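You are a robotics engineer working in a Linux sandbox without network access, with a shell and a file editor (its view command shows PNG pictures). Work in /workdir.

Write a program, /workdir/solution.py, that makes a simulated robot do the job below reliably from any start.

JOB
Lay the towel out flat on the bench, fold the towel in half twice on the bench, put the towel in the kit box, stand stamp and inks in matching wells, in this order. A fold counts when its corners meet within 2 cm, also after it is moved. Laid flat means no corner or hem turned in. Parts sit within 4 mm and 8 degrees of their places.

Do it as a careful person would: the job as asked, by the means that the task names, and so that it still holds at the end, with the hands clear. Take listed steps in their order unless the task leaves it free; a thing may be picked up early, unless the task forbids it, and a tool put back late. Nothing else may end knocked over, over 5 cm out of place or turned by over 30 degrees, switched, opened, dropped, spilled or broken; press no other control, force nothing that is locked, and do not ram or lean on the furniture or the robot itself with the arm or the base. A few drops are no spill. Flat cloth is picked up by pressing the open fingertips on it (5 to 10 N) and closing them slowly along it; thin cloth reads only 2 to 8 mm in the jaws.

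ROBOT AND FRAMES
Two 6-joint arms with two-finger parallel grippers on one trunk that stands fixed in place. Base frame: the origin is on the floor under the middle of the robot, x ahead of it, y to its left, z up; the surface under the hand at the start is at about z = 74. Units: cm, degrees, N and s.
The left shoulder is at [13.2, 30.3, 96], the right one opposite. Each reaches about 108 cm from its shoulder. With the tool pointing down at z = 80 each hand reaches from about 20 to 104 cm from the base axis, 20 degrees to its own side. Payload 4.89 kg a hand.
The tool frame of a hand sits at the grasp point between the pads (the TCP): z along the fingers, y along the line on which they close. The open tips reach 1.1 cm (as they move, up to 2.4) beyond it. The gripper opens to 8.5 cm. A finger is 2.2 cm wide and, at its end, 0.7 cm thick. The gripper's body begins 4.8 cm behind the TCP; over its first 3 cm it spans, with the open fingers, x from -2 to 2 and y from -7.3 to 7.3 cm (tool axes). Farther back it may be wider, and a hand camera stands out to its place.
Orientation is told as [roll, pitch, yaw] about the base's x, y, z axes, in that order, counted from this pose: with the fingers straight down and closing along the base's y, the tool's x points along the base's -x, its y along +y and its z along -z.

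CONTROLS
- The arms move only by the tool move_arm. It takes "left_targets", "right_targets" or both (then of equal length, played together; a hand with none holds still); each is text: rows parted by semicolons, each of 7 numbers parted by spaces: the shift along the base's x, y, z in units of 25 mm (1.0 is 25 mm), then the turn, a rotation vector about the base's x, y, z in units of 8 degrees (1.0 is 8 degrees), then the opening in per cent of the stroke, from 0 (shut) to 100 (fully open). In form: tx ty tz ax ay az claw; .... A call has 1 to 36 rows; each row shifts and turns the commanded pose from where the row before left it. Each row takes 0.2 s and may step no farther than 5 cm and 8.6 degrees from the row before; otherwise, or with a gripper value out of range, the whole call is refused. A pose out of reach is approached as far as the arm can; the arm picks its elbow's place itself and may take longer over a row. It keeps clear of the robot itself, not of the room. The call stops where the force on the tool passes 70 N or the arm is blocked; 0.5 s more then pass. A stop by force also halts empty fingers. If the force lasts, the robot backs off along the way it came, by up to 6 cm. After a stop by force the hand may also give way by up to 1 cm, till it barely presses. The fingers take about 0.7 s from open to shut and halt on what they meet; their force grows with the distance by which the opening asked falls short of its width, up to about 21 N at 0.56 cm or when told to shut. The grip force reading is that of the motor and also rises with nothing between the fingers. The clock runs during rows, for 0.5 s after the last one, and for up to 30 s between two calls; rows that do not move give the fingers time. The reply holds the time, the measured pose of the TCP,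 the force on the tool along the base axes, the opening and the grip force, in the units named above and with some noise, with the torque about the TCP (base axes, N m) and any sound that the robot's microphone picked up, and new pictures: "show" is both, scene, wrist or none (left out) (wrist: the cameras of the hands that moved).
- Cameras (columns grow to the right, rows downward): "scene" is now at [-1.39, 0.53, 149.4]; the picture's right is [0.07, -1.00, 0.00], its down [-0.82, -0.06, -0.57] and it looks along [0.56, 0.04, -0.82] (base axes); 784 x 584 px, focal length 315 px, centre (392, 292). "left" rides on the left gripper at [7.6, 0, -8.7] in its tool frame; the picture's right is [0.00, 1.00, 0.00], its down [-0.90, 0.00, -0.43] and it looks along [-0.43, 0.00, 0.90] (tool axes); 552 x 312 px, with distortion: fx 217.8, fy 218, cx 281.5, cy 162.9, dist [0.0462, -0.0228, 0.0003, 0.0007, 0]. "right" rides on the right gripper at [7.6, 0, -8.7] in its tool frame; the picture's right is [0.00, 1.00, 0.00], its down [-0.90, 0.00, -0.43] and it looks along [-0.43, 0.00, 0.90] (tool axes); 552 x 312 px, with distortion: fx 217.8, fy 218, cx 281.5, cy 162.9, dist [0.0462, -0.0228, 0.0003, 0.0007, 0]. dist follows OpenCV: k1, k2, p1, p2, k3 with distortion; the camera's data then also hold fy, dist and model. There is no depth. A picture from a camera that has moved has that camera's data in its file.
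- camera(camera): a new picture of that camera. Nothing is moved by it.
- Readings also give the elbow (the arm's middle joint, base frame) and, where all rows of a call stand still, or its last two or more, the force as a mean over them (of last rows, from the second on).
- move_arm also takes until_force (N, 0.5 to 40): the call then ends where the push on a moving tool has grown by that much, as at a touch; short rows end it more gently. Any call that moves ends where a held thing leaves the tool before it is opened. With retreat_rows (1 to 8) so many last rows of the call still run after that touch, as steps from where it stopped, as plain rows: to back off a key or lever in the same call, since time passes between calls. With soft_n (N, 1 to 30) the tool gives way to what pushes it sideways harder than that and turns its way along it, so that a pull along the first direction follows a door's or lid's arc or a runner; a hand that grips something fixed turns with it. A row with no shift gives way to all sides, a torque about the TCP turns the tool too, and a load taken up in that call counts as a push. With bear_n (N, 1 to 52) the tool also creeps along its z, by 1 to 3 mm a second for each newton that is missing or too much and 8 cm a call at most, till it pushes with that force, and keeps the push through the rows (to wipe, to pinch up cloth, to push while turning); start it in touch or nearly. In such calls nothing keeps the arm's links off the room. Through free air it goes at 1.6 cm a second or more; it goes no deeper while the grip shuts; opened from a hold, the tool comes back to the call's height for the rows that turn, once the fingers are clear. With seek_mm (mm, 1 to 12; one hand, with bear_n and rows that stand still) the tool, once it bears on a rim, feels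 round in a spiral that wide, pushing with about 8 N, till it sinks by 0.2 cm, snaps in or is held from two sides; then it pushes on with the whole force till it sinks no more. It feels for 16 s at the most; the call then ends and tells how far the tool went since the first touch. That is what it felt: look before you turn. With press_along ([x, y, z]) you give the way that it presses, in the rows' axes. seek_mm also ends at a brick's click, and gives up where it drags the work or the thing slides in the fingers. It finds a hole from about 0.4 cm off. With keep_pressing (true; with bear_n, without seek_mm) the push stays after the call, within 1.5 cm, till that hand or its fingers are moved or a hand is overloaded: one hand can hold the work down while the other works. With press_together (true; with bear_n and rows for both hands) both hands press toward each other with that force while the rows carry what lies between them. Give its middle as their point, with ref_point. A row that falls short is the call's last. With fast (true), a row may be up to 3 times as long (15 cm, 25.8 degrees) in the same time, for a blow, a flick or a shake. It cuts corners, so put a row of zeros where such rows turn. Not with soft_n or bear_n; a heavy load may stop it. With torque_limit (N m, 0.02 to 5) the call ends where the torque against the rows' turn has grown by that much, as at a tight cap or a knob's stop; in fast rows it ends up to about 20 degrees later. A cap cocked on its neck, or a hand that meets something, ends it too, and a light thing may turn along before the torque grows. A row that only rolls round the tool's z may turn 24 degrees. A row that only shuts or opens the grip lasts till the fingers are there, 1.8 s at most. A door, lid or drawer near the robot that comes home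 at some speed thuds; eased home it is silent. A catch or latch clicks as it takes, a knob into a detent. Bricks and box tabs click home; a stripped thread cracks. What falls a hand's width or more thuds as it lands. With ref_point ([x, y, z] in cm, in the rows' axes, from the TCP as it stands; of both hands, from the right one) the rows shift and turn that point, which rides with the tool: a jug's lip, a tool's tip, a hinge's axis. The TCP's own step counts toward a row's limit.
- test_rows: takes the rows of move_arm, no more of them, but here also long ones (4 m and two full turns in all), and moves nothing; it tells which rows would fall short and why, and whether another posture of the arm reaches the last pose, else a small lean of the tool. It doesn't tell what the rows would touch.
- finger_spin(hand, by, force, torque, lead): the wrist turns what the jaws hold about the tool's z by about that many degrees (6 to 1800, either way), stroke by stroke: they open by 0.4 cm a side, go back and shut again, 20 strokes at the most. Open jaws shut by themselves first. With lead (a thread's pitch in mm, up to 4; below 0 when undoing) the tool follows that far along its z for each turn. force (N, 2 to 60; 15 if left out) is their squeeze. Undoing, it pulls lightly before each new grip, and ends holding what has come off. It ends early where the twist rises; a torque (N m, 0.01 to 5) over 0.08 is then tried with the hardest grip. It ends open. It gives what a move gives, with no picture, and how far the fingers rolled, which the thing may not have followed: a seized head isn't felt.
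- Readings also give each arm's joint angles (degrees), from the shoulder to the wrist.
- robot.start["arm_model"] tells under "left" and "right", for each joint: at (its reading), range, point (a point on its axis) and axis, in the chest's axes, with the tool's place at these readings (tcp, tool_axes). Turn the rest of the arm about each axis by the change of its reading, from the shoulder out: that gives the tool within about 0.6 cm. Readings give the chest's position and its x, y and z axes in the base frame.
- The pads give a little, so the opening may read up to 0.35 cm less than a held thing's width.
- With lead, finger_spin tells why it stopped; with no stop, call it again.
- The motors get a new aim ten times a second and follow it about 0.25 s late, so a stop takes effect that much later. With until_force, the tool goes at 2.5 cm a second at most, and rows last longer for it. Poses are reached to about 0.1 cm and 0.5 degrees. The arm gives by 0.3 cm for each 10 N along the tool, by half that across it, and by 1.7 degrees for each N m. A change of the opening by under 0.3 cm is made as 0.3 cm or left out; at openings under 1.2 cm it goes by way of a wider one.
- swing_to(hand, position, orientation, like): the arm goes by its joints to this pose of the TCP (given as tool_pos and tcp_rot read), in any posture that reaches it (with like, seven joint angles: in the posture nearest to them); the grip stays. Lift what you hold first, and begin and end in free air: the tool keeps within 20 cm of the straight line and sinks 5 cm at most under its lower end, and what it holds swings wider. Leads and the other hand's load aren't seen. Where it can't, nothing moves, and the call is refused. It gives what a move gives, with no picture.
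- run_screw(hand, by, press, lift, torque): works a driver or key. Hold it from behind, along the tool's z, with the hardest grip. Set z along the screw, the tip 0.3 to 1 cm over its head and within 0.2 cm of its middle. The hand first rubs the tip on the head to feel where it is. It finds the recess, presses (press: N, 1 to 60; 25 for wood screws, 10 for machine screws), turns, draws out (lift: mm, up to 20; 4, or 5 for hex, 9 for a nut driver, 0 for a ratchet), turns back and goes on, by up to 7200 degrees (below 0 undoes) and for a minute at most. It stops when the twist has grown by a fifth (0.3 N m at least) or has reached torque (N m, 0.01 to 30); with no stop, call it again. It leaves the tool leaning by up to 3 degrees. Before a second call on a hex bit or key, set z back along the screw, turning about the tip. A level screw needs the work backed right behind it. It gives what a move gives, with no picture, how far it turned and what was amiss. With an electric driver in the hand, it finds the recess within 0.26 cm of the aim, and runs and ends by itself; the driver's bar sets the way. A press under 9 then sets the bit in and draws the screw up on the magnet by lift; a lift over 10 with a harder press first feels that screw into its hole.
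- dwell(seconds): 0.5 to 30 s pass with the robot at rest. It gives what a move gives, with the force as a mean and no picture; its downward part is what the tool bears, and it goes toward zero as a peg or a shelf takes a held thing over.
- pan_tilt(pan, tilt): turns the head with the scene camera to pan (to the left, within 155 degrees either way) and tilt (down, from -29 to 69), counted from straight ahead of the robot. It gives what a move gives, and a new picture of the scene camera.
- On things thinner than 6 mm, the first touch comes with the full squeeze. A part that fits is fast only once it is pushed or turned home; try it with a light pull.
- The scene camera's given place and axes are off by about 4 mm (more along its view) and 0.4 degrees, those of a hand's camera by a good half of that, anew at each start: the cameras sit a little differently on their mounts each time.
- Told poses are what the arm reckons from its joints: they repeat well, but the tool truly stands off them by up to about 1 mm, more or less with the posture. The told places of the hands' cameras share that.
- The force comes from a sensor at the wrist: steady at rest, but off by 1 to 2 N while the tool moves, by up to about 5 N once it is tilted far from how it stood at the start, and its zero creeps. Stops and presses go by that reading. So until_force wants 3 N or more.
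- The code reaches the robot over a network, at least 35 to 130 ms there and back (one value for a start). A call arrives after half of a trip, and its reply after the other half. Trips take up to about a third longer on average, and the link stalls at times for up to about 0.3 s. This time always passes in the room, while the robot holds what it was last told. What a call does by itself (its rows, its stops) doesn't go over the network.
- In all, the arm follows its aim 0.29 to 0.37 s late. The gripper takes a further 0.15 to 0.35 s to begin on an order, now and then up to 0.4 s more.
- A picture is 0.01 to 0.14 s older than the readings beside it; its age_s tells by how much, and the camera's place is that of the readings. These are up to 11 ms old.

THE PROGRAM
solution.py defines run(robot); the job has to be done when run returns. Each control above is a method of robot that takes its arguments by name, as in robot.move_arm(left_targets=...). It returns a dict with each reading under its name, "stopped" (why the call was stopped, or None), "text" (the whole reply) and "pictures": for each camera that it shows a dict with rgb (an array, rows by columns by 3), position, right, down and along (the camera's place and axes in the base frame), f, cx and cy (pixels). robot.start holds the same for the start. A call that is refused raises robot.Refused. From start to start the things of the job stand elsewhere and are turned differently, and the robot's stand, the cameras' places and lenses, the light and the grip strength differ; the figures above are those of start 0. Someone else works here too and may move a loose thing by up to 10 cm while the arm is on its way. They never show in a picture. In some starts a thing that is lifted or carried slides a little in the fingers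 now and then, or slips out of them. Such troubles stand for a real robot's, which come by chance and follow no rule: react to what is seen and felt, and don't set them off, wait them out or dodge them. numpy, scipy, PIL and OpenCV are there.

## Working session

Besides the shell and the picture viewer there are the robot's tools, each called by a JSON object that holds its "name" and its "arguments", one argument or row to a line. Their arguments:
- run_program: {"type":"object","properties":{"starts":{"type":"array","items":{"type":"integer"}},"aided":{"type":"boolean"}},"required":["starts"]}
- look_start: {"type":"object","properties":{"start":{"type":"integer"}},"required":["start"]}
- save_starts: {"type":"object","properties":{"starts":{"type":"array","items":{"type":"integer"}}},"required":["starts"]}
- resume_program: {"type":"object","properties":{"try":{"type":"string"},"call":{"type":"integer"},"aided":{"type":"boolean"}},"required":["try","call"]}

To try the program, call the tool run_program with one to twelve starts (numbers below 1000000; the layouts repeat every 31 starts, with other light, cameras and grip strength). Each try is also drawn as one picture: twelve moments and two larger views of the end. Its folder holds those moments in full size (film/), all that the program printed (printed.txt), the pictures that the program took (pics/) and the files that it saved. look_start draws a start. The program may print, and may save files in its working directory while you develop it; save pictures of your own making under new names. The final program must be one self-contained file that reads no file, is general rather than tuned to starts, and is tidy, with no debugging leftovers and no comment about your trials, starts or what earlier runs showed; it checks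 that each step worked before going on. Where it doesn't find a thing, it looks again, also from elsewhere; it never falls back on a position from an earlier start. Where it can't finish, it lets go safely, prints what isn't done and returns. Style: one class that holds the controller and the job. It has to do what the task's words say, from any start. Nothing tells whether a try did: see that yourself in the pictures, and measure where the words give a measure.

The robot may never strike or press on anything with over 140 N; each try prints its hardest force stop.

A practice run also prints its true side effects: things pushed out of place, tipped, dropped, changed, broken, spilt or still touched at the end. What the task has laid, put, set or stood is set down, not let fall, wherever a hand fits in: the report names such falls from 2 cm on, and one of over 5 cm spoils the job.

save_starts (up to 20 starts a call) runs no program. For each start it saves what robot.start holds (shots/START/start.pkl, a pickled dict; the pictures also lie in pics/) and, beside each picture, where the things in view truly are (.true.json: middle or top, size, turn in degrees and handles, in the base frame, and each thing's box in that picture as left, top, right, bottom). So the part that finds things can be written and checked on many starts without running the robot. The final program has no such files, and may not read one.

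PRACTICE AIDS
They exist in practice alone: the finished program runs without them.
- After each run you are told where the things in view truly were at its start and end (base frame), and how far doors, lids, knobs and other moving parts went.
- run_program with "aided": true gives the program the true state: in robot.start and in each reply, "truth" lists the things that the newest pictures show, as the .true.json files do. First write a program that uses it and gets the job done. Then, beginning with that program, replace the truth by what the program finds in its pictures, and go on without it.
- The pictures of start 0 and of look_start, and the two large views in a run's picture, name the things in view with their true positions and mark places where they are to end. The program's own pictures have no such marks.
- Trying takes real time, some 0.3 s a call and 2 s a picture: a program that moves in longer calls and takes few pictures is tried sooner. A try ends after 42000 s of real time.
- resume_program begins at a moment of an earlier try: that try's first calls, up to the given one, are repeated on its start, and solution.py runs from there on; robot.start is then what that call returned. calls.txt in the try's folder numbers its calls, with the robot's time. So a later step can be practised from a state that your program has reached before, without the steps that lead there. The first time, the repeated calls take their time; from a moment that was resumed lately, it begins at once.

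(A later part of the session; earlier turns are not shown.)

View /workdir/tmp/a.png

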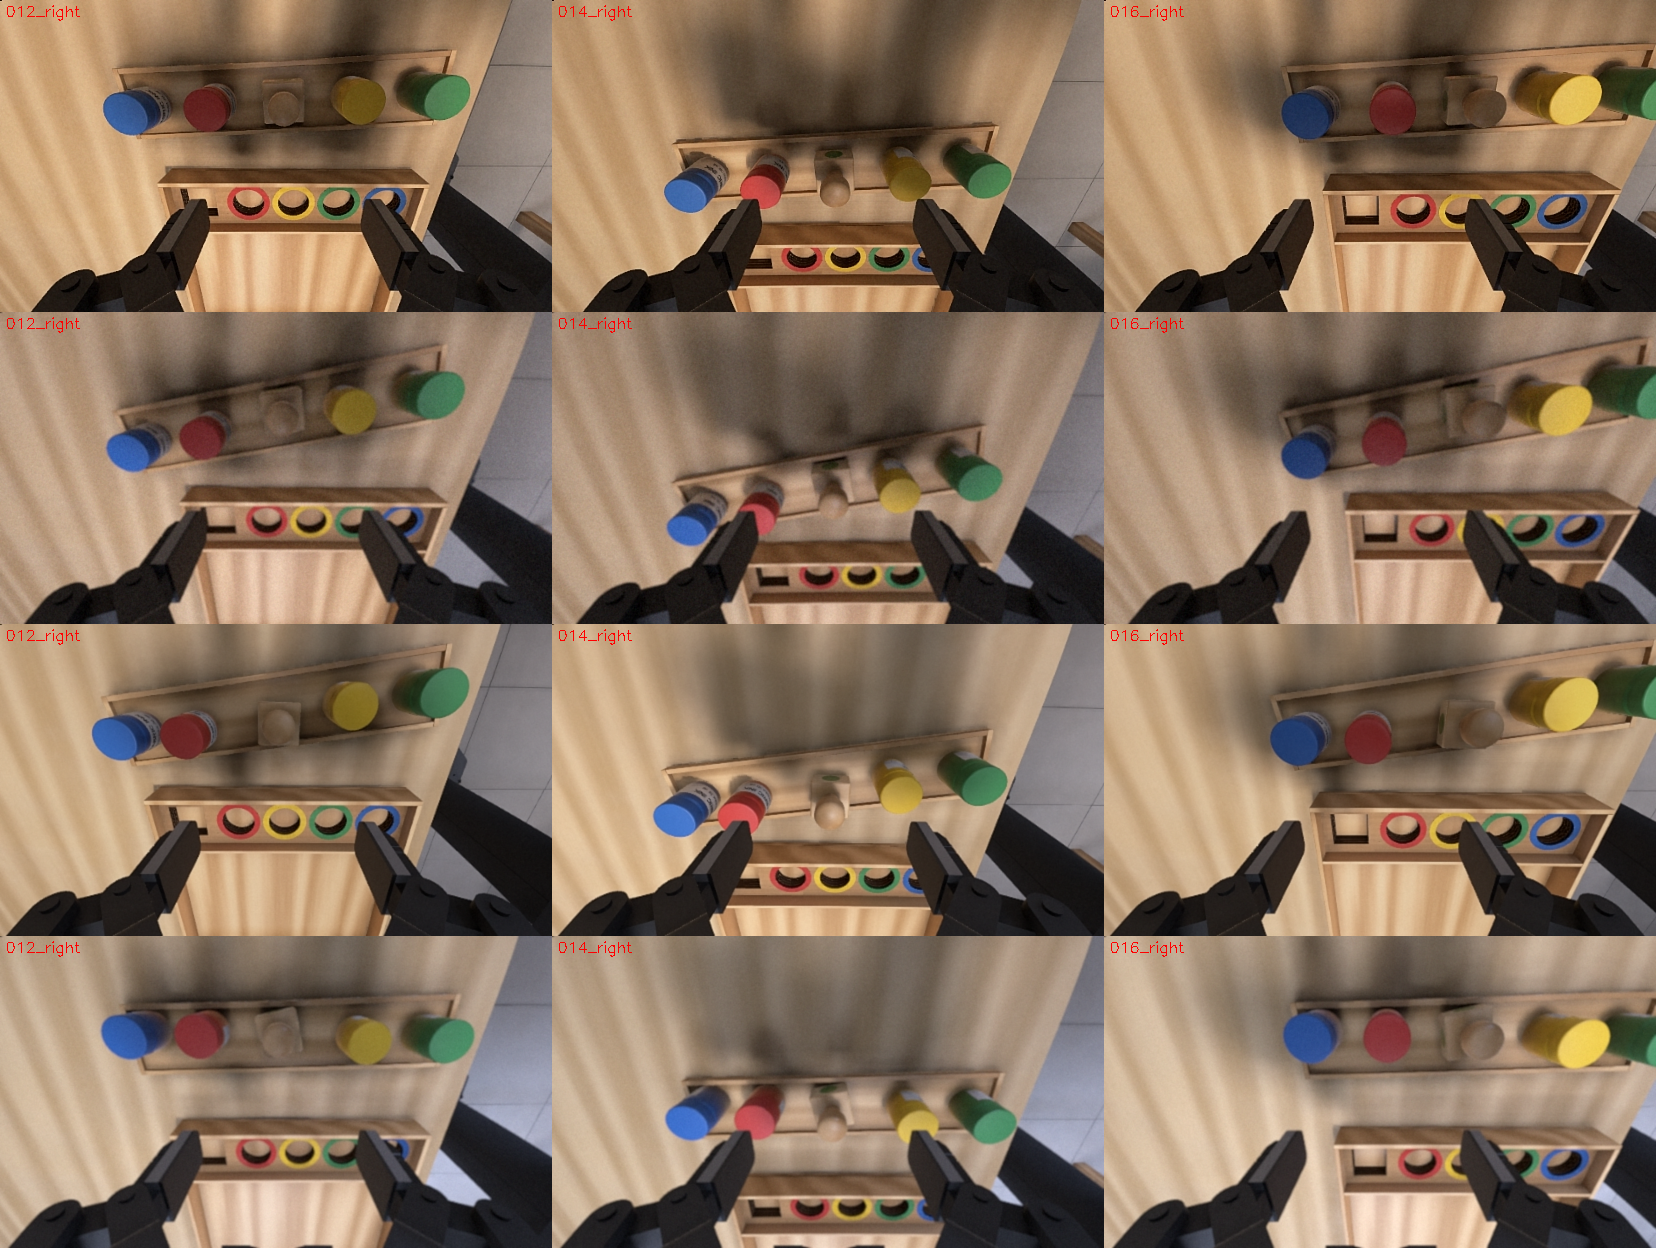

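```bash
cd /workdir && cat >> dev/vis.py <<'E'
def replay(run):
    """-> list of (n, camera, job, picture, truth)"""
    import core
    from types import SimpleNamespace
    recs=[]
    with open(run+'/states.pkl','rb') as f:
        while True:
            try: recs.append(pickle.load(f))
            except EOFError: break
    files=[f for f in sorted(glob.glob(run+'/pics/*.png')) if not os.path.basename(f).startswith('000')]
    cams=[r for r in recs if r[1] in('camera','pan_tilt')]
    files=files[len(files)-len(cams):]
    out=[]
    for r,f in zip(cams,files):
        out.append(Shot(r,f,core))
    return out
class Shot:
    def __init__(s,r,f,core): s.n=r[0]; s.r=r; s.file=f; s.cam=f[:-4].split('_')[-1]; s.T=r[3]; s.core=core; s._p=None
    @property
    def j(s):
        from types import SimpleNamespace
        j=s.core.KitJob(SimpleNamespace(start=s.r[2])); j.mount_error=s.r[4]; return j
    @property
    def p(s):
        if s._p is None: s._p=s.j.prepared(s.cam,load(s.file))
        return s._p
E
cat > dev/t2.py <<'E'
from vis import *
from core import *
import sys,time
def slopes(self,picture,grid):
    rgb,valid=self.sample(picture,grid.points)
    inked=np.max([self.ink_strength(rgb,ink) for ink in INKS],axis=0)>0
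    usable=ndimage.binary_erosion(valid&~self.tidied(inked,6),iterations=3)
    light=cv2.GaussianBlur(np.log(rgb.sum(axis=2)+30),(0,0),0.08/grid.cell)
    return np.dstack(np.gradient(light,grid.cell))*usable[...,None]
def stamp_in(self,pictures,near,half=16):
    cell=0.1
    top=self.grid_around(near,half,cell,77.2); knob=self.grid_around(near,half,cell,79.9)
    def shift(layer,by): return cv2.warpAffine(layer,np.float32([[1,0,-by[1]/cell],[0,1,-by[0]/cell]]),layer.shape[::-1])
    rounds=0; angles=np.arange(-45,45,3); squares=np.zeros((len(angles),*top.points.shape[:2]))
    for p in pictures:
        g=slopes(self,p,knob).astype(np.float32)
        g/=np.linalg.norm(g,axis=2,keepdims=True)+0.15
        for a in range(0,360,15):
            out=self.toward(a); rounds+=shift(abs(g@out)-abs(g@self.leftward(out)),1.28*out)/24
        g=slopes(self,p,top).astype(np.float32)
        g/=np.linalg.norm(g,axis=2,keepdims=True)+0.15
        for k,a in enumerate(angles):
            sides=[]
            for out in(self.toward(a),self.toward(a+90)):
                ker=np.zeros((41,41),np.float32); e=(17*self.leftward(out))[::-1]
                cv2.line(ker,np.round(20-e).astype(int),np.round(20+e).astype(int),1)
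                m=abs(cv2.filter2D(g@out,-1,ker/ker.sum()))
                sides+=[shift(m,s*1.9*out) for s in(-1,1)]
            squares[k]+=np.mean(np.sqrt(sides),axis=0)**2
    tot=(squares+rounds)/len(pictures)
    b=np.unravel_index(tot.argmax(),tot.shape); m=tot.max(0); c=top.points[b[1:]][:2]
    far=np.linalg.norm(top.points[...,:2]-c,axis=2)>1.2
    return c,angles[b[0]],m.max(),m[far].max(),rounds[b[1:]]/len(pictures)
for run in sorted(glob.glob('../runs/008_*')):
    S=[s for s in replay(run) if s.cam=='right']; T=S[-1].T['dot stamp']; c=np.array(T['centre'][:2]); j=S[-1].j
    for sel in([-3],[-3,-1],[-3,-2,-1]):
        t=time.time(); r=stamp_in(j,[S[i].p for i in sel],c+[1,2])
        print(run[-7:],len(sel),np.round(r[0]-c,2),round(j.wrap(r[1]-T['yaw'],90)),np.round(r[2:],2),round(time.time()-t,1),end=' | ')
    print()
E
cd dev && python3 t2.py
```

```text
_start0 1 [-0.1  0.2] -5 [1.04 1.   0.52] 0.8 | _start0 2 [-0.1  0.1] -5 [0.89 0.72 0.39] 1.0 | _start0 3 [0.  0.3] -2 [0.8  0.65 0.33] 1.5 | 
_start1 1 [0. 0.] -3 [1.19 0.93 0.5 ] 0.5 | _start1 2 [0. 0.] -3 [0.93 0.66 0.36] 1.0 | _start1 3 [0. 0.] -3 [0.83 0.57 0.33] 1.5 | 
start16 1 [ 5.9 13.1] 4 [0.88 0.87 0.12] 0.5 | start16 2 [-0.2  0.2] -5 [0.83 0.67 0.37] 1.0 | start16 3 [-0.3  0.2] -2 [0.71 0.67 0.38] 1.4 | 
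start17 1 [-0.1  0. ] 1 [1.   0.96 0.48] 0.5 | start17 2 [-0.1  0.1] 1 [0.9  0.65 0.44] 1.0 | start17 3 [-0.2  0.1] 4 [0.75 0.58 0.37] 1.4 | 
start27 1 [-3.  -0.6] -12 [0.83 0.81 0.36] 0.5 | start27 2 [-0.1  0.1] 0 [0.74 0.69 0.36] 1.0 | start27 3 [0.  0.1] -3 [0.67 0.64 0.26] 1.5 | 
start29 1 [0.3 0.1] -2 [1.2  0.9  0.52] 0.5 | start29 2 [-0.2  0.1] 1 [0.9  0.66 0.44] 1.0 | start29 3 [0.  0.2] 1 [0.84 0.66 0.39] 1.4 | 
_start3 1 [0.  0.1] 2 [1.12 0.84 0.36] 0.5 | _start3 2 [-0.1  0.1] 2 [0.71 0.65 0.24] 0.9 | _start3 3 [0.1 0.5] 2 [0.69 0.64 0.14] 1.5 | 
_start6 1 [0. 0.] -3 [1.09 0.95 0.47] 0.5 | _start6 2 [0. 0.] -3 [0.87 0.66 0.39] 1.1 | _start6 3 [0. 0.] 0 [0.76 0.67 0.29] 1.4 | 
```

```bash
cd /workdir/dev && python3 mont.py ../tmp/a.png 3 0.9 ../runs/008_start0/pics/00{6,7}_*.png $(ls ../runs/008_start0/pics/*_right.png | sed -n 4,6p) $(ls ../runs/008_start16/pics/*_right.png | sed -n 4p) $(for s in 0 1 3 6 16 17; do ls ../runs/008_start$s/pics/*_left.png | tail -1; done)
```

```text
(no output)
```

View /workdir/tmp/a.png

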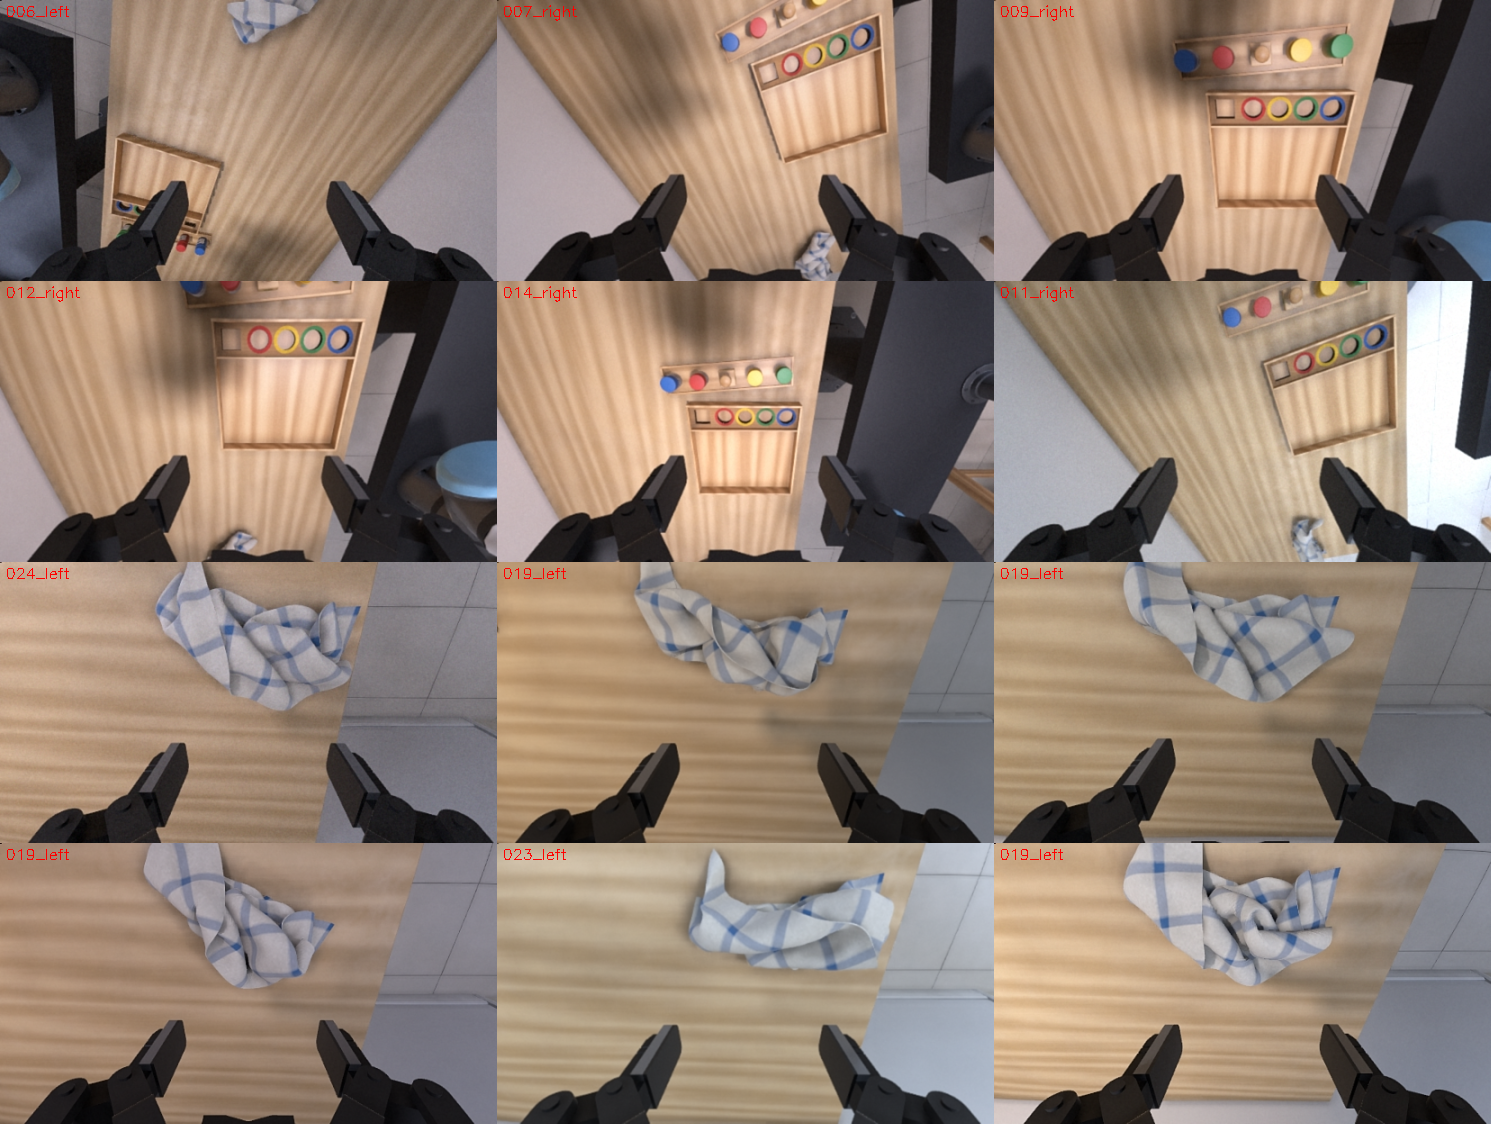

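```bash
cd /workdir/dev && cat > t3.py <<'E'
from vis import *
from core import *
OFF=dict(red=5.2,yellow=-.2,green=-5.6,blue=-11)
import collections
D=collections.defaultdict(list)
for run in sorted(glob.glob('../runs/008_*')):
    S=[s for s in replay(run) if s.cam=='right'][2:]
    for s in S:
        j=s.j; T=S[-1].T; b=np.array(T['kit box']['centre'][:2]); row=[]
        for ink in INKS:
            c=b+[OFF[ink],-10.85]; g=j.grid_around(c,25,.1,WELL_Z); r=j.round_things(s.p,g,ink,RING_RADIUS,True)
            row.append('-' if r is None else np.round(r-c,1).tolist())
            P=np.array([[[*(c+2.17*j.toward(a)),WELL_Z] for a in range(0,360,10)]]); rgb,v=j.sample(s.p,P)
            if v.all(): D[ink,'ring'].append(np.median(rgb[0],0))
            c=np.array(T[ink+' ink pot']['centre'][:2]); g=j.grid_around(c,25,.1,79.4); r=j.round_things(s.p,g,ink,CAP_RADIUS,False)
            row.append('-' if r is None else np.round(r-c,1).tolist())
            P=np.array([[[*(c+1*j.toward(a)),79.4] for a in range(0,360,10)]]); rgb,v=j.sample(s.p,P)
            if v.all(): D[ink,'cap'].append(np.median(rgb[0],0))
        if s is S[0] or s is S[-3]: print(run[-7:],s.n,str(row).replace(' ',''))
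for k,v in D.items():
    v=np.array(v); L=np.log(v+12); print(k,'r-g',np.percentile(L[:,0]-L[:,1],[0,50,100]).round(2),'g-b',np.percentile(L[:,1]-L[:,2],[0,50,100]).round(2),'str',np.percentile(KitJob.ink_strength(v,k[0]),[0,50]).round(2))
W=[]
for s in range(40):
    d,T=shot(s); j=KitJob(SimpleNamespace(start=d)); bx,by,_=T['bench_top']['top']
    for c in HANDS:
        rgb,v=j.sample(j.prepared(c,d['pictures'][c]),j.grid((bx-5,bx+30,by-30,by+40),1,74).points)
        if v.sum()>200: L=np.log(rgb[v]+12); W.append([*np.percentile(L[:,0]-L[:,1],[5,95]),*np.percentile(L[:,1]-L[:,2],[5,95]),np.percentile(2*L[:,1]-L[:,2]-L[:,0],95)])
print(np.percentile(W,[0,50,100],axis=0).round(2))
E
python3 t3.py
```

```text
_start0 9 [[0.0,0.0],[-0.1,0.1],[0.0,0.0],'-',[0.0,0.0],[0.1,0.1],[0.0,0.0],[-0.2,0.0]]
_start0 15 [[-0.1,0.0],[-0.3,-0.0],[0.0,0.0],[0.1,-0.0],[0.0,0.0],[0.3,-0.0],[0.0,0.0],[-0.4,-0.1]]
_start1 9 [[0.0,0.0],[0.0,0.0],[0.0,0.0],[0.3,-0.1],[0.1,0.0],[0.2,-0.1],[0.1,0.0],[0.0,0.0]]
_start1 11 [[0.0,0.0],[-0.2,0.0],[0.0,0.0],[0.2,0.0],[0.1,0.0],[0.2,0.0],'-',[-0.3,0.0]]
start16 11 [[0.0,0.0],[0.1,0.2],[0.0,0.0],[0.6,0.4],[0.0,0.0],'-',[0.1,0.0],[0.0,0.1]]
start16 15 [[-0.1,0.1],[-0.2,0.1],[0.0,0.1],[0.2,-0.1],'-',[0.1,0.1],'-',[-0.4,0.0]]
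start17 9 [[-0.1,0.1],[-0.1,0.0],[-0.1,0.0],[0.1,-0.1],[-0.1,0.0],[0.0,0.0],[-0.1,0.0],[-0.2,0.1]]
start17 11 [[-0.1,0.1],[-0.2,0.0],[-0.1,0.1],[0.2,-0.2],'-',[0.0,0.0],'-',[-0.4,0.0]]
start27 9 [[-0.1,0.0],[0.0,-0.1],[0.0,0.0],[0.2,-0.1],[0.0,-0.1],[0.3,-0.1],[0.0,-0.2],[-0.2,-0.1]]
start27 11 [[-0.1,0.0],[-0.3,-0.1],[-0.1,-0.1],[0.2,-0.1],[0.0,-0.1],[0.2,-0.0],'-',[-0.4,0.0]]
start29 9 [[0.1,-0.1],[0.1,-0.1],[0.2,-0.1],[0.4,-0.2],[0.2,-0.1],[0.5,-0.1],[0.2,-0.2],[0.1,0.0]]
start29 11 [[0.1,0.0],[-0.1,0.0],[0.1,0.0],[0.3,-0.1],'-',[0.3,0.0],[0.1,-0.1],[-0.1,0.1]]
_start3 9 [[0.0,0.2],[0.0,0.1],[0.0,0.2],[0.3,0.1],[0.1,0.2],[0.2,0.2],[0.1,0.3],[-0.1,0.0]]
_start3 11 [[0.0,0.1],[-0.3,-0.1],[0.0,0.1],[0.1,0.1],[0.1,0.1],[0.2,0.1],'-',[-0.2,-0.1]]
_start6 9 [[0.0,-0.2],[-0.1,-0.1],[0.0,-0.2],[0.2,-0.2],[0.0,-0.3],[0.2,-0.1],[0.1,-0.3],[-0.2,-0.1]]
_start6 11 [[-0.1,-0.1],[-0.3,-0.1],[0.0,-0.2],[0.2,0.0],'-',[0.4,-0.1],'-',[-0.3,0.0]]
('red', 'ring') r-g [0.65 0.83 0.95] g-b [-0.05  0.04  0.13] str [0.19 0.32]
('red', 'cap') r-g [0.63 0.81 0.95] g-b [-0.07 -0.02  0.05] str [0.27 0.36]
('yellow', 'ring') r-g [0.13 0.17 0.22] g-b [0.61 0.75 0.87] str [0.12 0.25]
('yellow', 'cap') r-g [0.04 0.14 0.24] g-b [0.43 0.65 1.03] str [0.01 0.21]
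('green', 'ring') r-g [-0.46 -0.33 -0.18] g-b [0.28 0.32 0.42] str [0.05 0.2 ]
('green', 'cap') r-g [-0.58 -0.47 -0.28] g-b [0.19 0.29 0.4 ] str [0.15 0.34]
('blue', 'ring') r-g [-0.31 -0.21 -0.06] g-b [-0.45 -0.39 -0.29] str [-0.    0.27]
('blue', 'cap') r-g [-0.52 -0.44 -0.29] g-b [-0.56 -0.51 -0.39] str [0.33 0.6 ]
[[-0.02  0.12 -0.15  0.15 -0.01]
 [ 0.13  0.18  0.16  0.23  0.06]
 [ 0.25  0.3   0.23  0.33  0.17]]
```

```bash
cd /workdir && python3 - <<'E'
s=open('src/20_see.py').read()
s=s.replace('rgb=np.asarray(raw["rgb"], np.float32), axes=axes,','rgb=self.balanced(raw["rgb"]), axes=axes,')
s=s.replace('''    def own_fingers(self, hand):''','''    def balanced(self, rgb):
        """The picture with its colour cast taken out, so that wood always looks alike."""
        rgb = np.array(rgb, np.float32)
        red, green, blue = np.moveaxis(rgb, -1, 0)
        unclipped = green * np.minimum((green + 4) / (blue + 4), 1.2)
        red += np.clip((red - 240) / 12, 0, 1) * np.maximum(unclipped - red, 0)
        some = rgb[::3, ::3].reshape(-1, 3)
        warmth = self.warmth(some)
        wood = some[(warmth > 0.16) & (warmth < 0.62) & (some[:, 1] > 70)]
        if len(wood) < 600:
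            return rgb
        return rgb * np.float32(WOOD / np.median(wood / wood[:, 1:2], axis=0))

    def own_fingers(self, hand):''')
a=s.index('        red, green, blue = np.moveaxis(np.log(rgb + 4.0)'); b=s.index('    @staticmethod\n    def ink_strength')
s=s[:a]+'        return np.log((rgb[..., 0] + 4.0) / (rgb[..., 2] + 4.0))\n\n'+s[b:]
s=s.replace('2 * green - blue - red - 0.3,','2 * green - blue - red - 0.21,').replace('green - red - 0.13, 3 * (green - blue) + 0.15','green - red - 0.09, 3 * (green - blue) - 0.15').replace('blue - red - 0.35, 3 * (blue - green) - 0.3','blue - red - 0.25, 3 * (blue - green) - 0.3')
open('src/20_see.py','w').write(s)
s=open('src/00_head.py').read()
s=s.replace('''
TOWEL_LONG,''','''WOOD = np.array([1.17, 1.0, 0.815])     # the bench's colour in a balanced picture
WOOD_WARMTH = 0.35

TOWEL_LONG,''',1).replace('''POT_HEIGHT = 4.9
''','''POT_HEIGHT = 4.9
STAMP_SIDE, BLOCK_HEIGHT, STAMP_HEIGHT = 3.8, 2.7, 6.3
KNOB_RADIUS = 1.28
''')
open('src/00_head.py','w').write(s)
s=open('src/30_survey.py').read()
s=s.replace('''            warm = valid & (warmth > 0.17) & (warmth < 0.6)
            if warm.sum() < 500:
                continue
            wood = np.median(warmth[warm])
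''','').replace('wood - 0.18','WOOD_WARMTH - 0.18').replace('wood + 0.35','WOOD_WARMTH + 0.35')
open('src/30_survey.py','w').write(s)
E
cat > src/70_parts.py <<'E'
    # ------------------------------------------------------------------ stamp and inks

    def view_from(self, point, height, yaw):
        """A picture by the right hand, with its camera straight above a point."""
        pose = self.at(point + 7.6 * self.toward(yaw), BENCH_Z + height, yaw)
        self.travel({"right": pose}, over=BENCH_Z + min(height, 12))
        return self.picture("right")

    def edge_slopes(self, picture, grid):
        """Softly normalised brightness gradients on a level plane, away from the pots."""
        rgb, valid = self.sample(picture, grid.points)
        inked = np.max([self.ink_strength(rgb, ink) for ink in INKS], axis=0) > 0
        usable = ndimage.binary_erosion(valid & ~self.tidied(inked, 10), iterations=3)
        light = cv2.GaussianBlur(np.log(rgb.sum(axis=2) + 30), (0, 0), 0.08 / grid.cell)
        slopes = np.dstack(np.gradient(light, grid.cell)) * usable[..., None]
        return slopes / (np.linalg.norm(slopes, axis=2, keepdims=True) + 0.15)

    def stamp_in(self, pictures, near, half):
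        """Middle and yaw of the stamp: where block, knob and green dot fit in all pictures."""
        cell, yaws = 0.1, np.arange(-45, 45, 3)
        dot, block, knob = (self.grid_around(near, half, cell, TRAY_Z + height)
                            for height in (1.5, BLOCK_HEIGHT, STAMP_HEIGHT - 0.9))

        def beside(layer, by):
            shift = np.float32([[1, 0, -by[1] / cell], [0, 1, -by[0] / cell]])
            return cv2.warpAffine(np.float32(layer), shift, layer.shape[::-1])

        def square_fit(slopes, yaw):
            sides = []
            for out in (self.toward(yaw), self.toward(yaw + 90)):
                end = np.round(17 * self.leftward(out)[::-1]).astype(int)
                line = cv2.line(np.zeros((41, 41), np.float32), 20 - end, 20 + end, 1)
                edge = np.sqrt(abs(cv2.filter2D(slopes @ out, -1, line / line.sum())))
                sides += [beside(edge, sign * STAMP_SIDE / 2 * out) for sign in (-1, 1)]
            return np.mean(sides, axis=0) ** 2

        fit, green = 0.0, 0.0
        for picture in pictures:
            slopes = self.edge_slopes(picture, knob)
            fit += np.mean([beside(abs(slopes @ out) - abs(slopes @ self.leftward(out)),
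                                   KNOB_RADIUS * out)
                            for out in map(self.toward, range(0, 360, 15))], axis=0)
            slopes = self.edge_slopes(picture, block)
            fit = fit + np.array([square_fit(slopes, yaw) for yaw in yaws])
            rgb, valid = self.sample(picture, dot.points)
            mask = valid & (self.ink_strength(cv2.blur(rgb, (3, 3)), "green") > -0.08)
            pots = cv2.dilate(np.uint8(self.tidied(mask, 13)), self.disc(12)) > 0
            green = np.maximum(green, cv2.blur(np.float32(mask & ~pots), (9, 9)))
        fit = fit / len(pictures) + 0.3 * np.array(
            [np.max([beside(green, STAMP_SIDE / 2 * self.toward(yaw + turn))
                     for turn in (0, 90, 180, 270)], axis=0) for yaw in yaws])
        fit[:, self.depth_in_box(block.points) > -1] = 0
        best = np.unravel_index(fit.argmax(), fit.shape)
        return (block.points[best[1:]][:2], yaws[best[0]], fit[best])

    def find_stamp(self):
        near = self.parts["stamp"]
        for height, half in ((10, 9), (16, 16), (10, 9)):
            pictures = [self.view_from(near + aside, height, 90.0)
                        for aside in ((6, -9), (-6, -9), (0, -1))]
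            middle, yaw, fit = self.stamp_in(pictures, near, half)
            if fit > 0.75:
                if self.gap(middle, near) < 3:
                    return middle, yaw
                near = middle
        raise RuntimeError("the stamp was not found")

    def find_pot(self, ink):
        near = self.parts[ink]
        for height, yaw in ((9, 0.0), (28, 90.0), (9, 0.0), (38, 45.0), (9, 0.0)):
            picture = self.view_from(near - (height > 9) * 6 * self.toward(yaw), height, yaw)
            grid = self.grid_around(near, height, 0.04 if height == 9 else 0.1, TRAY_Z + POT_HEIGHT)
            cap = self.round_things(picture, grid, ink, CAP_RADIUS, False)
            if cap is not None:
                if height == 9 and self.gap(cap, near) < 1.2:
                    return cap
                near = cap
        raise RuntimeError(f"the {ink} pot was not found")

    def find_well(self, name):
        """Look straight down on a well, from above the reach of whatever the hand holds."""
        for _ in range(3):
            well, yaw = self.box.wells[name], self.heading(self.box.along)
            ink = "red" if name == "stamp" else name
            ring = self.box.wells[ink]
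            found = self.round_things(self.view_from(ring, 13, yaw),
                                      self.grid_around(ring, 5, 0.03, WELL_Z), ink, RING_RADIUS, True)
            if found is not None and self.gap(found, ring) < 0.7:
                return found + well - ring
            self.find_box()
        raise RuntimeError(f"the well for the {name} was not found")

    def free_yaw(self, name, yaws):
        """Of these yaws, the first that leaves the open fingers room beside a part."""
        def room(yaw):
            fingers = self.parts[name] + np.outer([-4.2, -2.5, 2.5, 4.2], self.toward(yaw + 90))
            others = [self.gap(finger, place) - 2 for finger in fingers
                      for other, place in self.parts.items() if other != name]
            return min(1.5, *others, *abs(self.depth_in_box(fingers)))

        return max(yaws, key=room)

    def clasp(self, point, height, yaw, size):
        """Come down round a part and shut the right hand.  True if it feels the right size."""
        pose = self.at(point, TRAY_Z + height, yaw)
        if self.gap(self.pose("right"), pose) > 1:
            self.travel({"right": self.shifted(pose, z=TRAY_Z + 7.5)}, over=TRAY_Z + 7.5,
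                        opening=size + 2.2)
        if not self.move({"right": [pose]}, step=1.0, until_force=5):
            return False
        self.close_slowly("right", size - 0.6)
        return abs(self.width("right") - size + 0.1) < 0.35

    def close_slowly(self, hand, to):
        openings = [*np.linspace(self.opening[hand], to, 7)[1:], 0, 0]
        self.opening[hand] = 0.0
        self.send({hand: [[0, 0, 0.004 * (-1) ** row, 0, 0, 0, 100 * opening / STROKE]
                          for row, opening in enumerate(openings)]})

    def pick_part(self, name):
        """Grip a part.  Gives the height of the grip and the turn of the hand from its well."""
        upright = self.heading(self.box.along)
        if name != "stamp":
            self.parts[name] = self.find_pot(name)
            yaw = self.free_yaw(name, upright + np.array([0, 20, -20, 45, -45, 90]))
            return (2.4, 0.0) if self.clasp(self.parts[name], 2.4, yaw, 2 * CAP_RADIUS) else None
        self.parts[name], yaw = self.find_stamp()
        yaw = self.free_yaw(name, upright + self.wrap(yaw - upright, 90) + np.array([0, 90]))
        if not self.clasp(self.parts[name], 1.2, yaw, STAMP_SIDE):     # squares it to the hand
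            return None
        self.set_jaws(["right"], STAMP_SIDE + 1)
        return (3.6, 0.0) if self.clasp(self.pose("right"), 3.6, yaw, 2 * KNOB_RADIUS) else None

    def lower_into(self, well, height):
        """Lower the held part into its well, feeling for the hole if it lands on the rim."""
        seated = self.at(well, TRAY_Z + height, self.heading(self.box.along))
        above = self.shifted(seated, z=WELL_Z + height + 2)
        if not self.move({"right": [self.shifted(seated, z=self.pose("right")[2]), above]}, step=2.5):
            return
        self.move({"right": [self.shifted(seated, z=seated[2] - 0.8)]}, step=0.3, until_force=3.5)
        for _ in range(2):
            before = self.pose("right")[2]
            if before < seated[2] + 0.7 or self.width("right") < 1:
                break
            self.send({"right": [[0] * 7] * 3}, bear_n=10, seek_mm=4)

    def top_felt(self, point, expected):
        """The height at which the shut fingertips meet something under them."""
        pose = self.at(point, expected + 2.6, self.pose("right")[3])
        self.travel({"right": pose}, over=pose[2])
        self.set_jaws(["right"], 0.0)
        self.move({"right": [self.shifted(pose, z=expected - 0.8)]}, step=0.3, until_force=4)
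        felt = self.pose("right")[2]
        self.go({"right": [self.shifted(pose, z=BENCH_Z + 10)]})
        return felt

    def seat(self, name):
        """Stand the stamp or a pot in its well, and feel that it is down."""
        top = TRAY_Z + (STAMP_HEIGHT if name == "stamp" else POT_HEIGHT)
        for _ in range(4):
            self.set_jaws(["right"], STROKE)
            grip = self.pick_part(name)
            if grip:
                well = self.find_well(name)
                self.lower_into(well, grip[0])
                self.parts[name] = well
            self.set_jaws(["right"], min(self.width("right") + 0.8, STROKE))
            self.go({"right": [self.shifted(self.pose("right"), z=top + 2.6)]})
            if grip and abs(self.top_felt(well, top) - top + 0.1) < 0.45:
                return
        raise RuntimeError(f"the {name} is not in its well")

E
python3 - <<'E'
s=open('/workdir/src/30_survey.py').read()
a=s.index('    def find_kit(self, near):'); b=s.index('    def clearance(self')
s=s[:a]+'''    def views_over(self, near):
        """Pictures of the bench round a point, by the right hand from one place after another."""
        for aside, distance, yaw in (((0, 0), 40, 90), ((0, -10), 50, 90), ((-6, 4), 46, 45),
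                                     ((6, 10), 54, 90)):
            self.travel({"right": self.viewpoint("right", near + aside, distance, yaw)})
            yield self.picture("right")

    def find_kit(self, near):
        """Place the box and the pots; the stamp is first looked for amid the pots."""
        for picture in self.views_over(near):
            self.box = self.box or self.box_in(picture, near)
            grid = self.grid_around(near, 32, 0.1, TRAY_Z + POT_HEIGHT)
            for ink in INKS:
                cap = self.round_things(picture, grid, ink, CAP_RADIUS, False)
                if cap is not None:
                    self.parts.setdefault(ink, cap)
            if self.box and len(self.parts) == len(INKS):
                self.parts["stamp"] = np.median(list(self.parts.values()), axis=0)
                return
        raise RuntimeError("the kit box or a pot was not found")

    def find_box(self):
        near = self.box.wells["yellow"]
        for picture in self.views_over(near):
            box = self.box_in(picture, near)
            if box:
                self.box = box
                return
        raise RuntimeError("the kit box was not found")

    def depth_in_box(self, points):
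        axes = np.column_stack([self.box.along, self.box.across])
        return BOX_HALF - np.abs((points[..., :2] - self.box.centre) @ axes).max(axis=-1)

    def mark_obstacles(self):
        """Add to the map how far each cell is from the box, the tray and other things."""
        points = self.bench.grid.points[..., :2]
        taken = self.bench.clutter | (self.depth_in_box(points) > 0)
        pots = np.array(list(self.parts.values()))
        axes = np.linalg.svd(pots - pots.mean(axis=0))[2].T
        taken |= ((points @ axes > (pots @ axes).min(axis=0) - [2.8, 3.5])
                  & (points @ axes < (pots @ axes).max(axis=0) + [2.8, 3.5])).all(axis=2)
        self.bench.clear = self.bench.grid.cell * (ndimage.distance_transform_edt(~taken)
                                                   - ndimage.distance_transform_edt(taken))

'''+s[b:]
s=s.replace('''        grid = self.grid_around(near, 28, 0.1, WELL_Z)
        rings = {rank: self.round_things(picture, grid, ink, RING_RADIUS, True)
                 for rank, ink in enumerate(INKS)}
''','''        low, high = (self.grid_around(near, 28, 0.1, z) for z in (WELL_Z, TRAY_Z + POT_HEIGHT - 0.4))
        rings = {rank: self.round_things(picture, high, ink, CAP_RADIUS, False) if ink in self.done
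                 else self.round_things(picture, low, ink, RING_RADIUS, True)
                 for rank, ink in enumerate(INKS)}
''').replace("placed by its row of coloured rings; None unless three of them show.","placed by its rings or the pots in them; None unless three show.")
open('/workdir/src/30_survey.py','w').write(s)
s=open('/workdir/src/00_head.py').read()
s=s.replace("self.pots = {}","self.parts = {}\n        self.done = []")
open('/workdir/src/00_head.py','w').write(s)
E
cat > dev/t2.py <<'E'
from vis import *
from core import *
import sys,time
for run in sorted(glob.glob('../runs/008_*')):
    S=[s for s in replay(run) if s.cam=='right']; T=S[-1].T['dot stamp']; c=np.array(T['centre'][:2]); j=S[-1].j
    j.box=pickle.load(open(run+'/survey.pkl','rb'))[1]
    for off in([1,2],[11,0],[-11,0],[0,-11]):
        t=time.time(); r=j.stamp_in([s.p for s in S[-3:]],c+off,9)
        print(run[-7:],np.round(r[0]-c,2),round(j.wrap(r[1]-T['yaw'],90)),np.round(r[2:],2),end=' | ')
    print()
E
cat > dev/w2.py <<'E'
@guarded
def run(j):
    j.survey()
    for name in ('stamp',*INKS):
        j.seat(name); j.done.append(name); j.picture('right')
        T=j.truth; t=T['dot stamp' if name=='stamp' else name+' ink pot']
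        log('SEATED',name,np.round(np.subtract(t['centre'],T['kit box']['centre']),1),t['yaw'],t['tilt'])
E
dev/build.sh dev/harness.py dev/w2.py; cd dev; python3 t2.py; python3 t3.py | tail -11
```

```text
_start0 [0.  0.3] -2 [0.8] | _start0 [ 4.8 -3.4] -41 [0.48] | _start0 [-12.8   3.1] 1 [0.42] | _start0 [ 4.  -4.5] 1 [0.49] | 
_start1 [0. 0.] -3 [0.96] | _start1 [ 5.  -1.9] 3 [0.5] | _start1 [-5.3 -4.8] 27 [0.5] | _start1 [-5.3 -4.8] 24 [0.5] | 
start16 [-0.3  0.1] 1 [0.71] | start16 [5.  5.1] 4 [0.49] | start16 [-5.  6.] 1 [0.44] | start16 [ 4.5 -4.7] 37 [0.45] | 
start17 [-0.2  0.1] 4 [0.75] | start17 [5.8 4.5] 4 [0.46] | start17 [-4.4 -2.2] 4 [0.42] | start17 [ 4.7 -4.9] 40 [0.43] | 
start27 [-0.1  0.2] 3 [0.78] | start27 [ 9.4 -4.9] -12 [0.49] | start27 [-3.5 -0.8] -12 [0.43] | start27 [-6.  -5.3] -9 [0.37] | 
start29 [0.  0.2] 1 [1.05] | start29 [4.5 3.4] -5 [0.5] | start29 [-4.3  3.5] -5 [0.49] | start29 [-0.3 -6. ] -2 [0.47] | 
_start3 [0.1 0.5] 2 [0.69] | _start3 [ 3.8 -0.8] 20 [0.48] | _start3 [-5.6  4.3] 2 [0.46] | _start3 [ 4.2 -3.8] -34 [0.37] | 
_start6 [0. 0.] 0 [0.79] | _start6 [ 5.7 -1.8] 39 [0.57] | _start6 [-4.8 -2.7] -9 [0.43] | _start6 [ 2.1 -5.1] -6 [0.44] | 
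('red', 'ring') r-g [0.66 0.82 0.93] g-b [-0.03  0.05  0.13] str [0.16 0.32]
('red', 'cap') r-g [0.66 0.8  0.91] g-b [-0.04 -0.02  0.02] str [0.3  0.36]
('yellow', 'ring') r-g [0.13 0.16 0.18] g-b [0.62 0.74 0.86] str [0.25 0.28]
('yellow', 'cap') r-g [0.1  0.15 0.21] g-b [0.43 0.64 0.98] str [0.05 0.25]
('green', 'ring') r-g [-0.45 -0.34 -0.2 ] g-b [0.31 0.33 0.35] str [0.11 0.25]
('green', 'cap') r-g [-0.58 -0.49 -0.32] g-b [0.19 0.31 0.34] str [0.23 0.4 ]
('blue', 'ring') r-g [-0.28 -0.22 -0.07] g-b [-0.43 -0.39 -0.26] str [0.08 0.36]
('blue', 'cap') r-g [-0.52 -0.45 -0.33] g-b [-0.54 -0.51 -0.45] str [0.54 0.72]
[[-0.03  0.15 -0.11  0.21  0.06]
 [ 0.12  0.17  0.17  0.24  0.08]
 [ 0.15  0.24  0.2   0.3   0.09]]
```

```bash
cd /workdir && sed -i 's/"green") > -0.08)/"green") > -0.15)/; s/if fit > 0.75:/if fit > 0.68:/' src/70_parts.py && sed -i 's/2 \* green - blue - red - 0.21/2 * green - blue - red - 0.18/' src/20_see.py && dev/build.sh dev/harness.py dev/w2.py; cd dev; python3 t2.py
```

```text
_start0 [0.  0.3] -2 [0.89] | _start0 [ 4.8 -3.4] -41 [0.48] | _start0 [-12.8   3.1] 1 [0.42] | _start0 [ 4.  -4.5] 1 [0.49] | 
_start1 [0. 0.] -3 [1.03] | _start1 [ 5.  -1.9] 3 [0.5] | _start1 [-5.3 -4.6] 27 [0.49] | _start1 [-5.3 -4.8] 24 [0.49] | 
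start16 [-0.2  0.1] 4 [0.81] | start16 [11.6 -2.6] 1 [0.53] | start16 [-5.  6.] 1 [0.44] | start16 [ 4.5 -4.7] 37 [0.45] | 
start17 [-0.2  0.1] 4 [0.75] | start17 [5.8 4.5] 4 [0.46] | start17 [-4.3  4.4] 7 [0.42] | start17 [ 4.7 -4.9] 40 [0.43] | 
start27 [0.  0.1] -3 [0.86] | start27 [ 9.4 -4.9] -12 [0.49] | start27 [-3.1 -0.6] -12 [0.43] | start27 [-6.  -5.3] -9 [0.37] | 
start29 [0.  0.2] 1 [1.07] | start29 [4.5 3.4] -5 [0.5] | start29 [-4.3  3.5] -5 [0.49] | start29 [-0.3 -6. ] -2 [0.47] | 
_start3 [0.1 0.5] 2 [0.81] | _start3 [ 3.8 -0.8] 20 [0.48] | _start3 [-5.6  4.3] 2 [0.46] | _start3 [ 4.2 -3.8] -34 [0.37] | 
_start6 [0. 0.] -3 [0.94] | _start6 [ 5.7 -1.8] 39 [0.57] | _start6 [-4.2  5.4] -15 [0.42] | _start6 [-4.7 -3.9] 27 [0.44] | 
```

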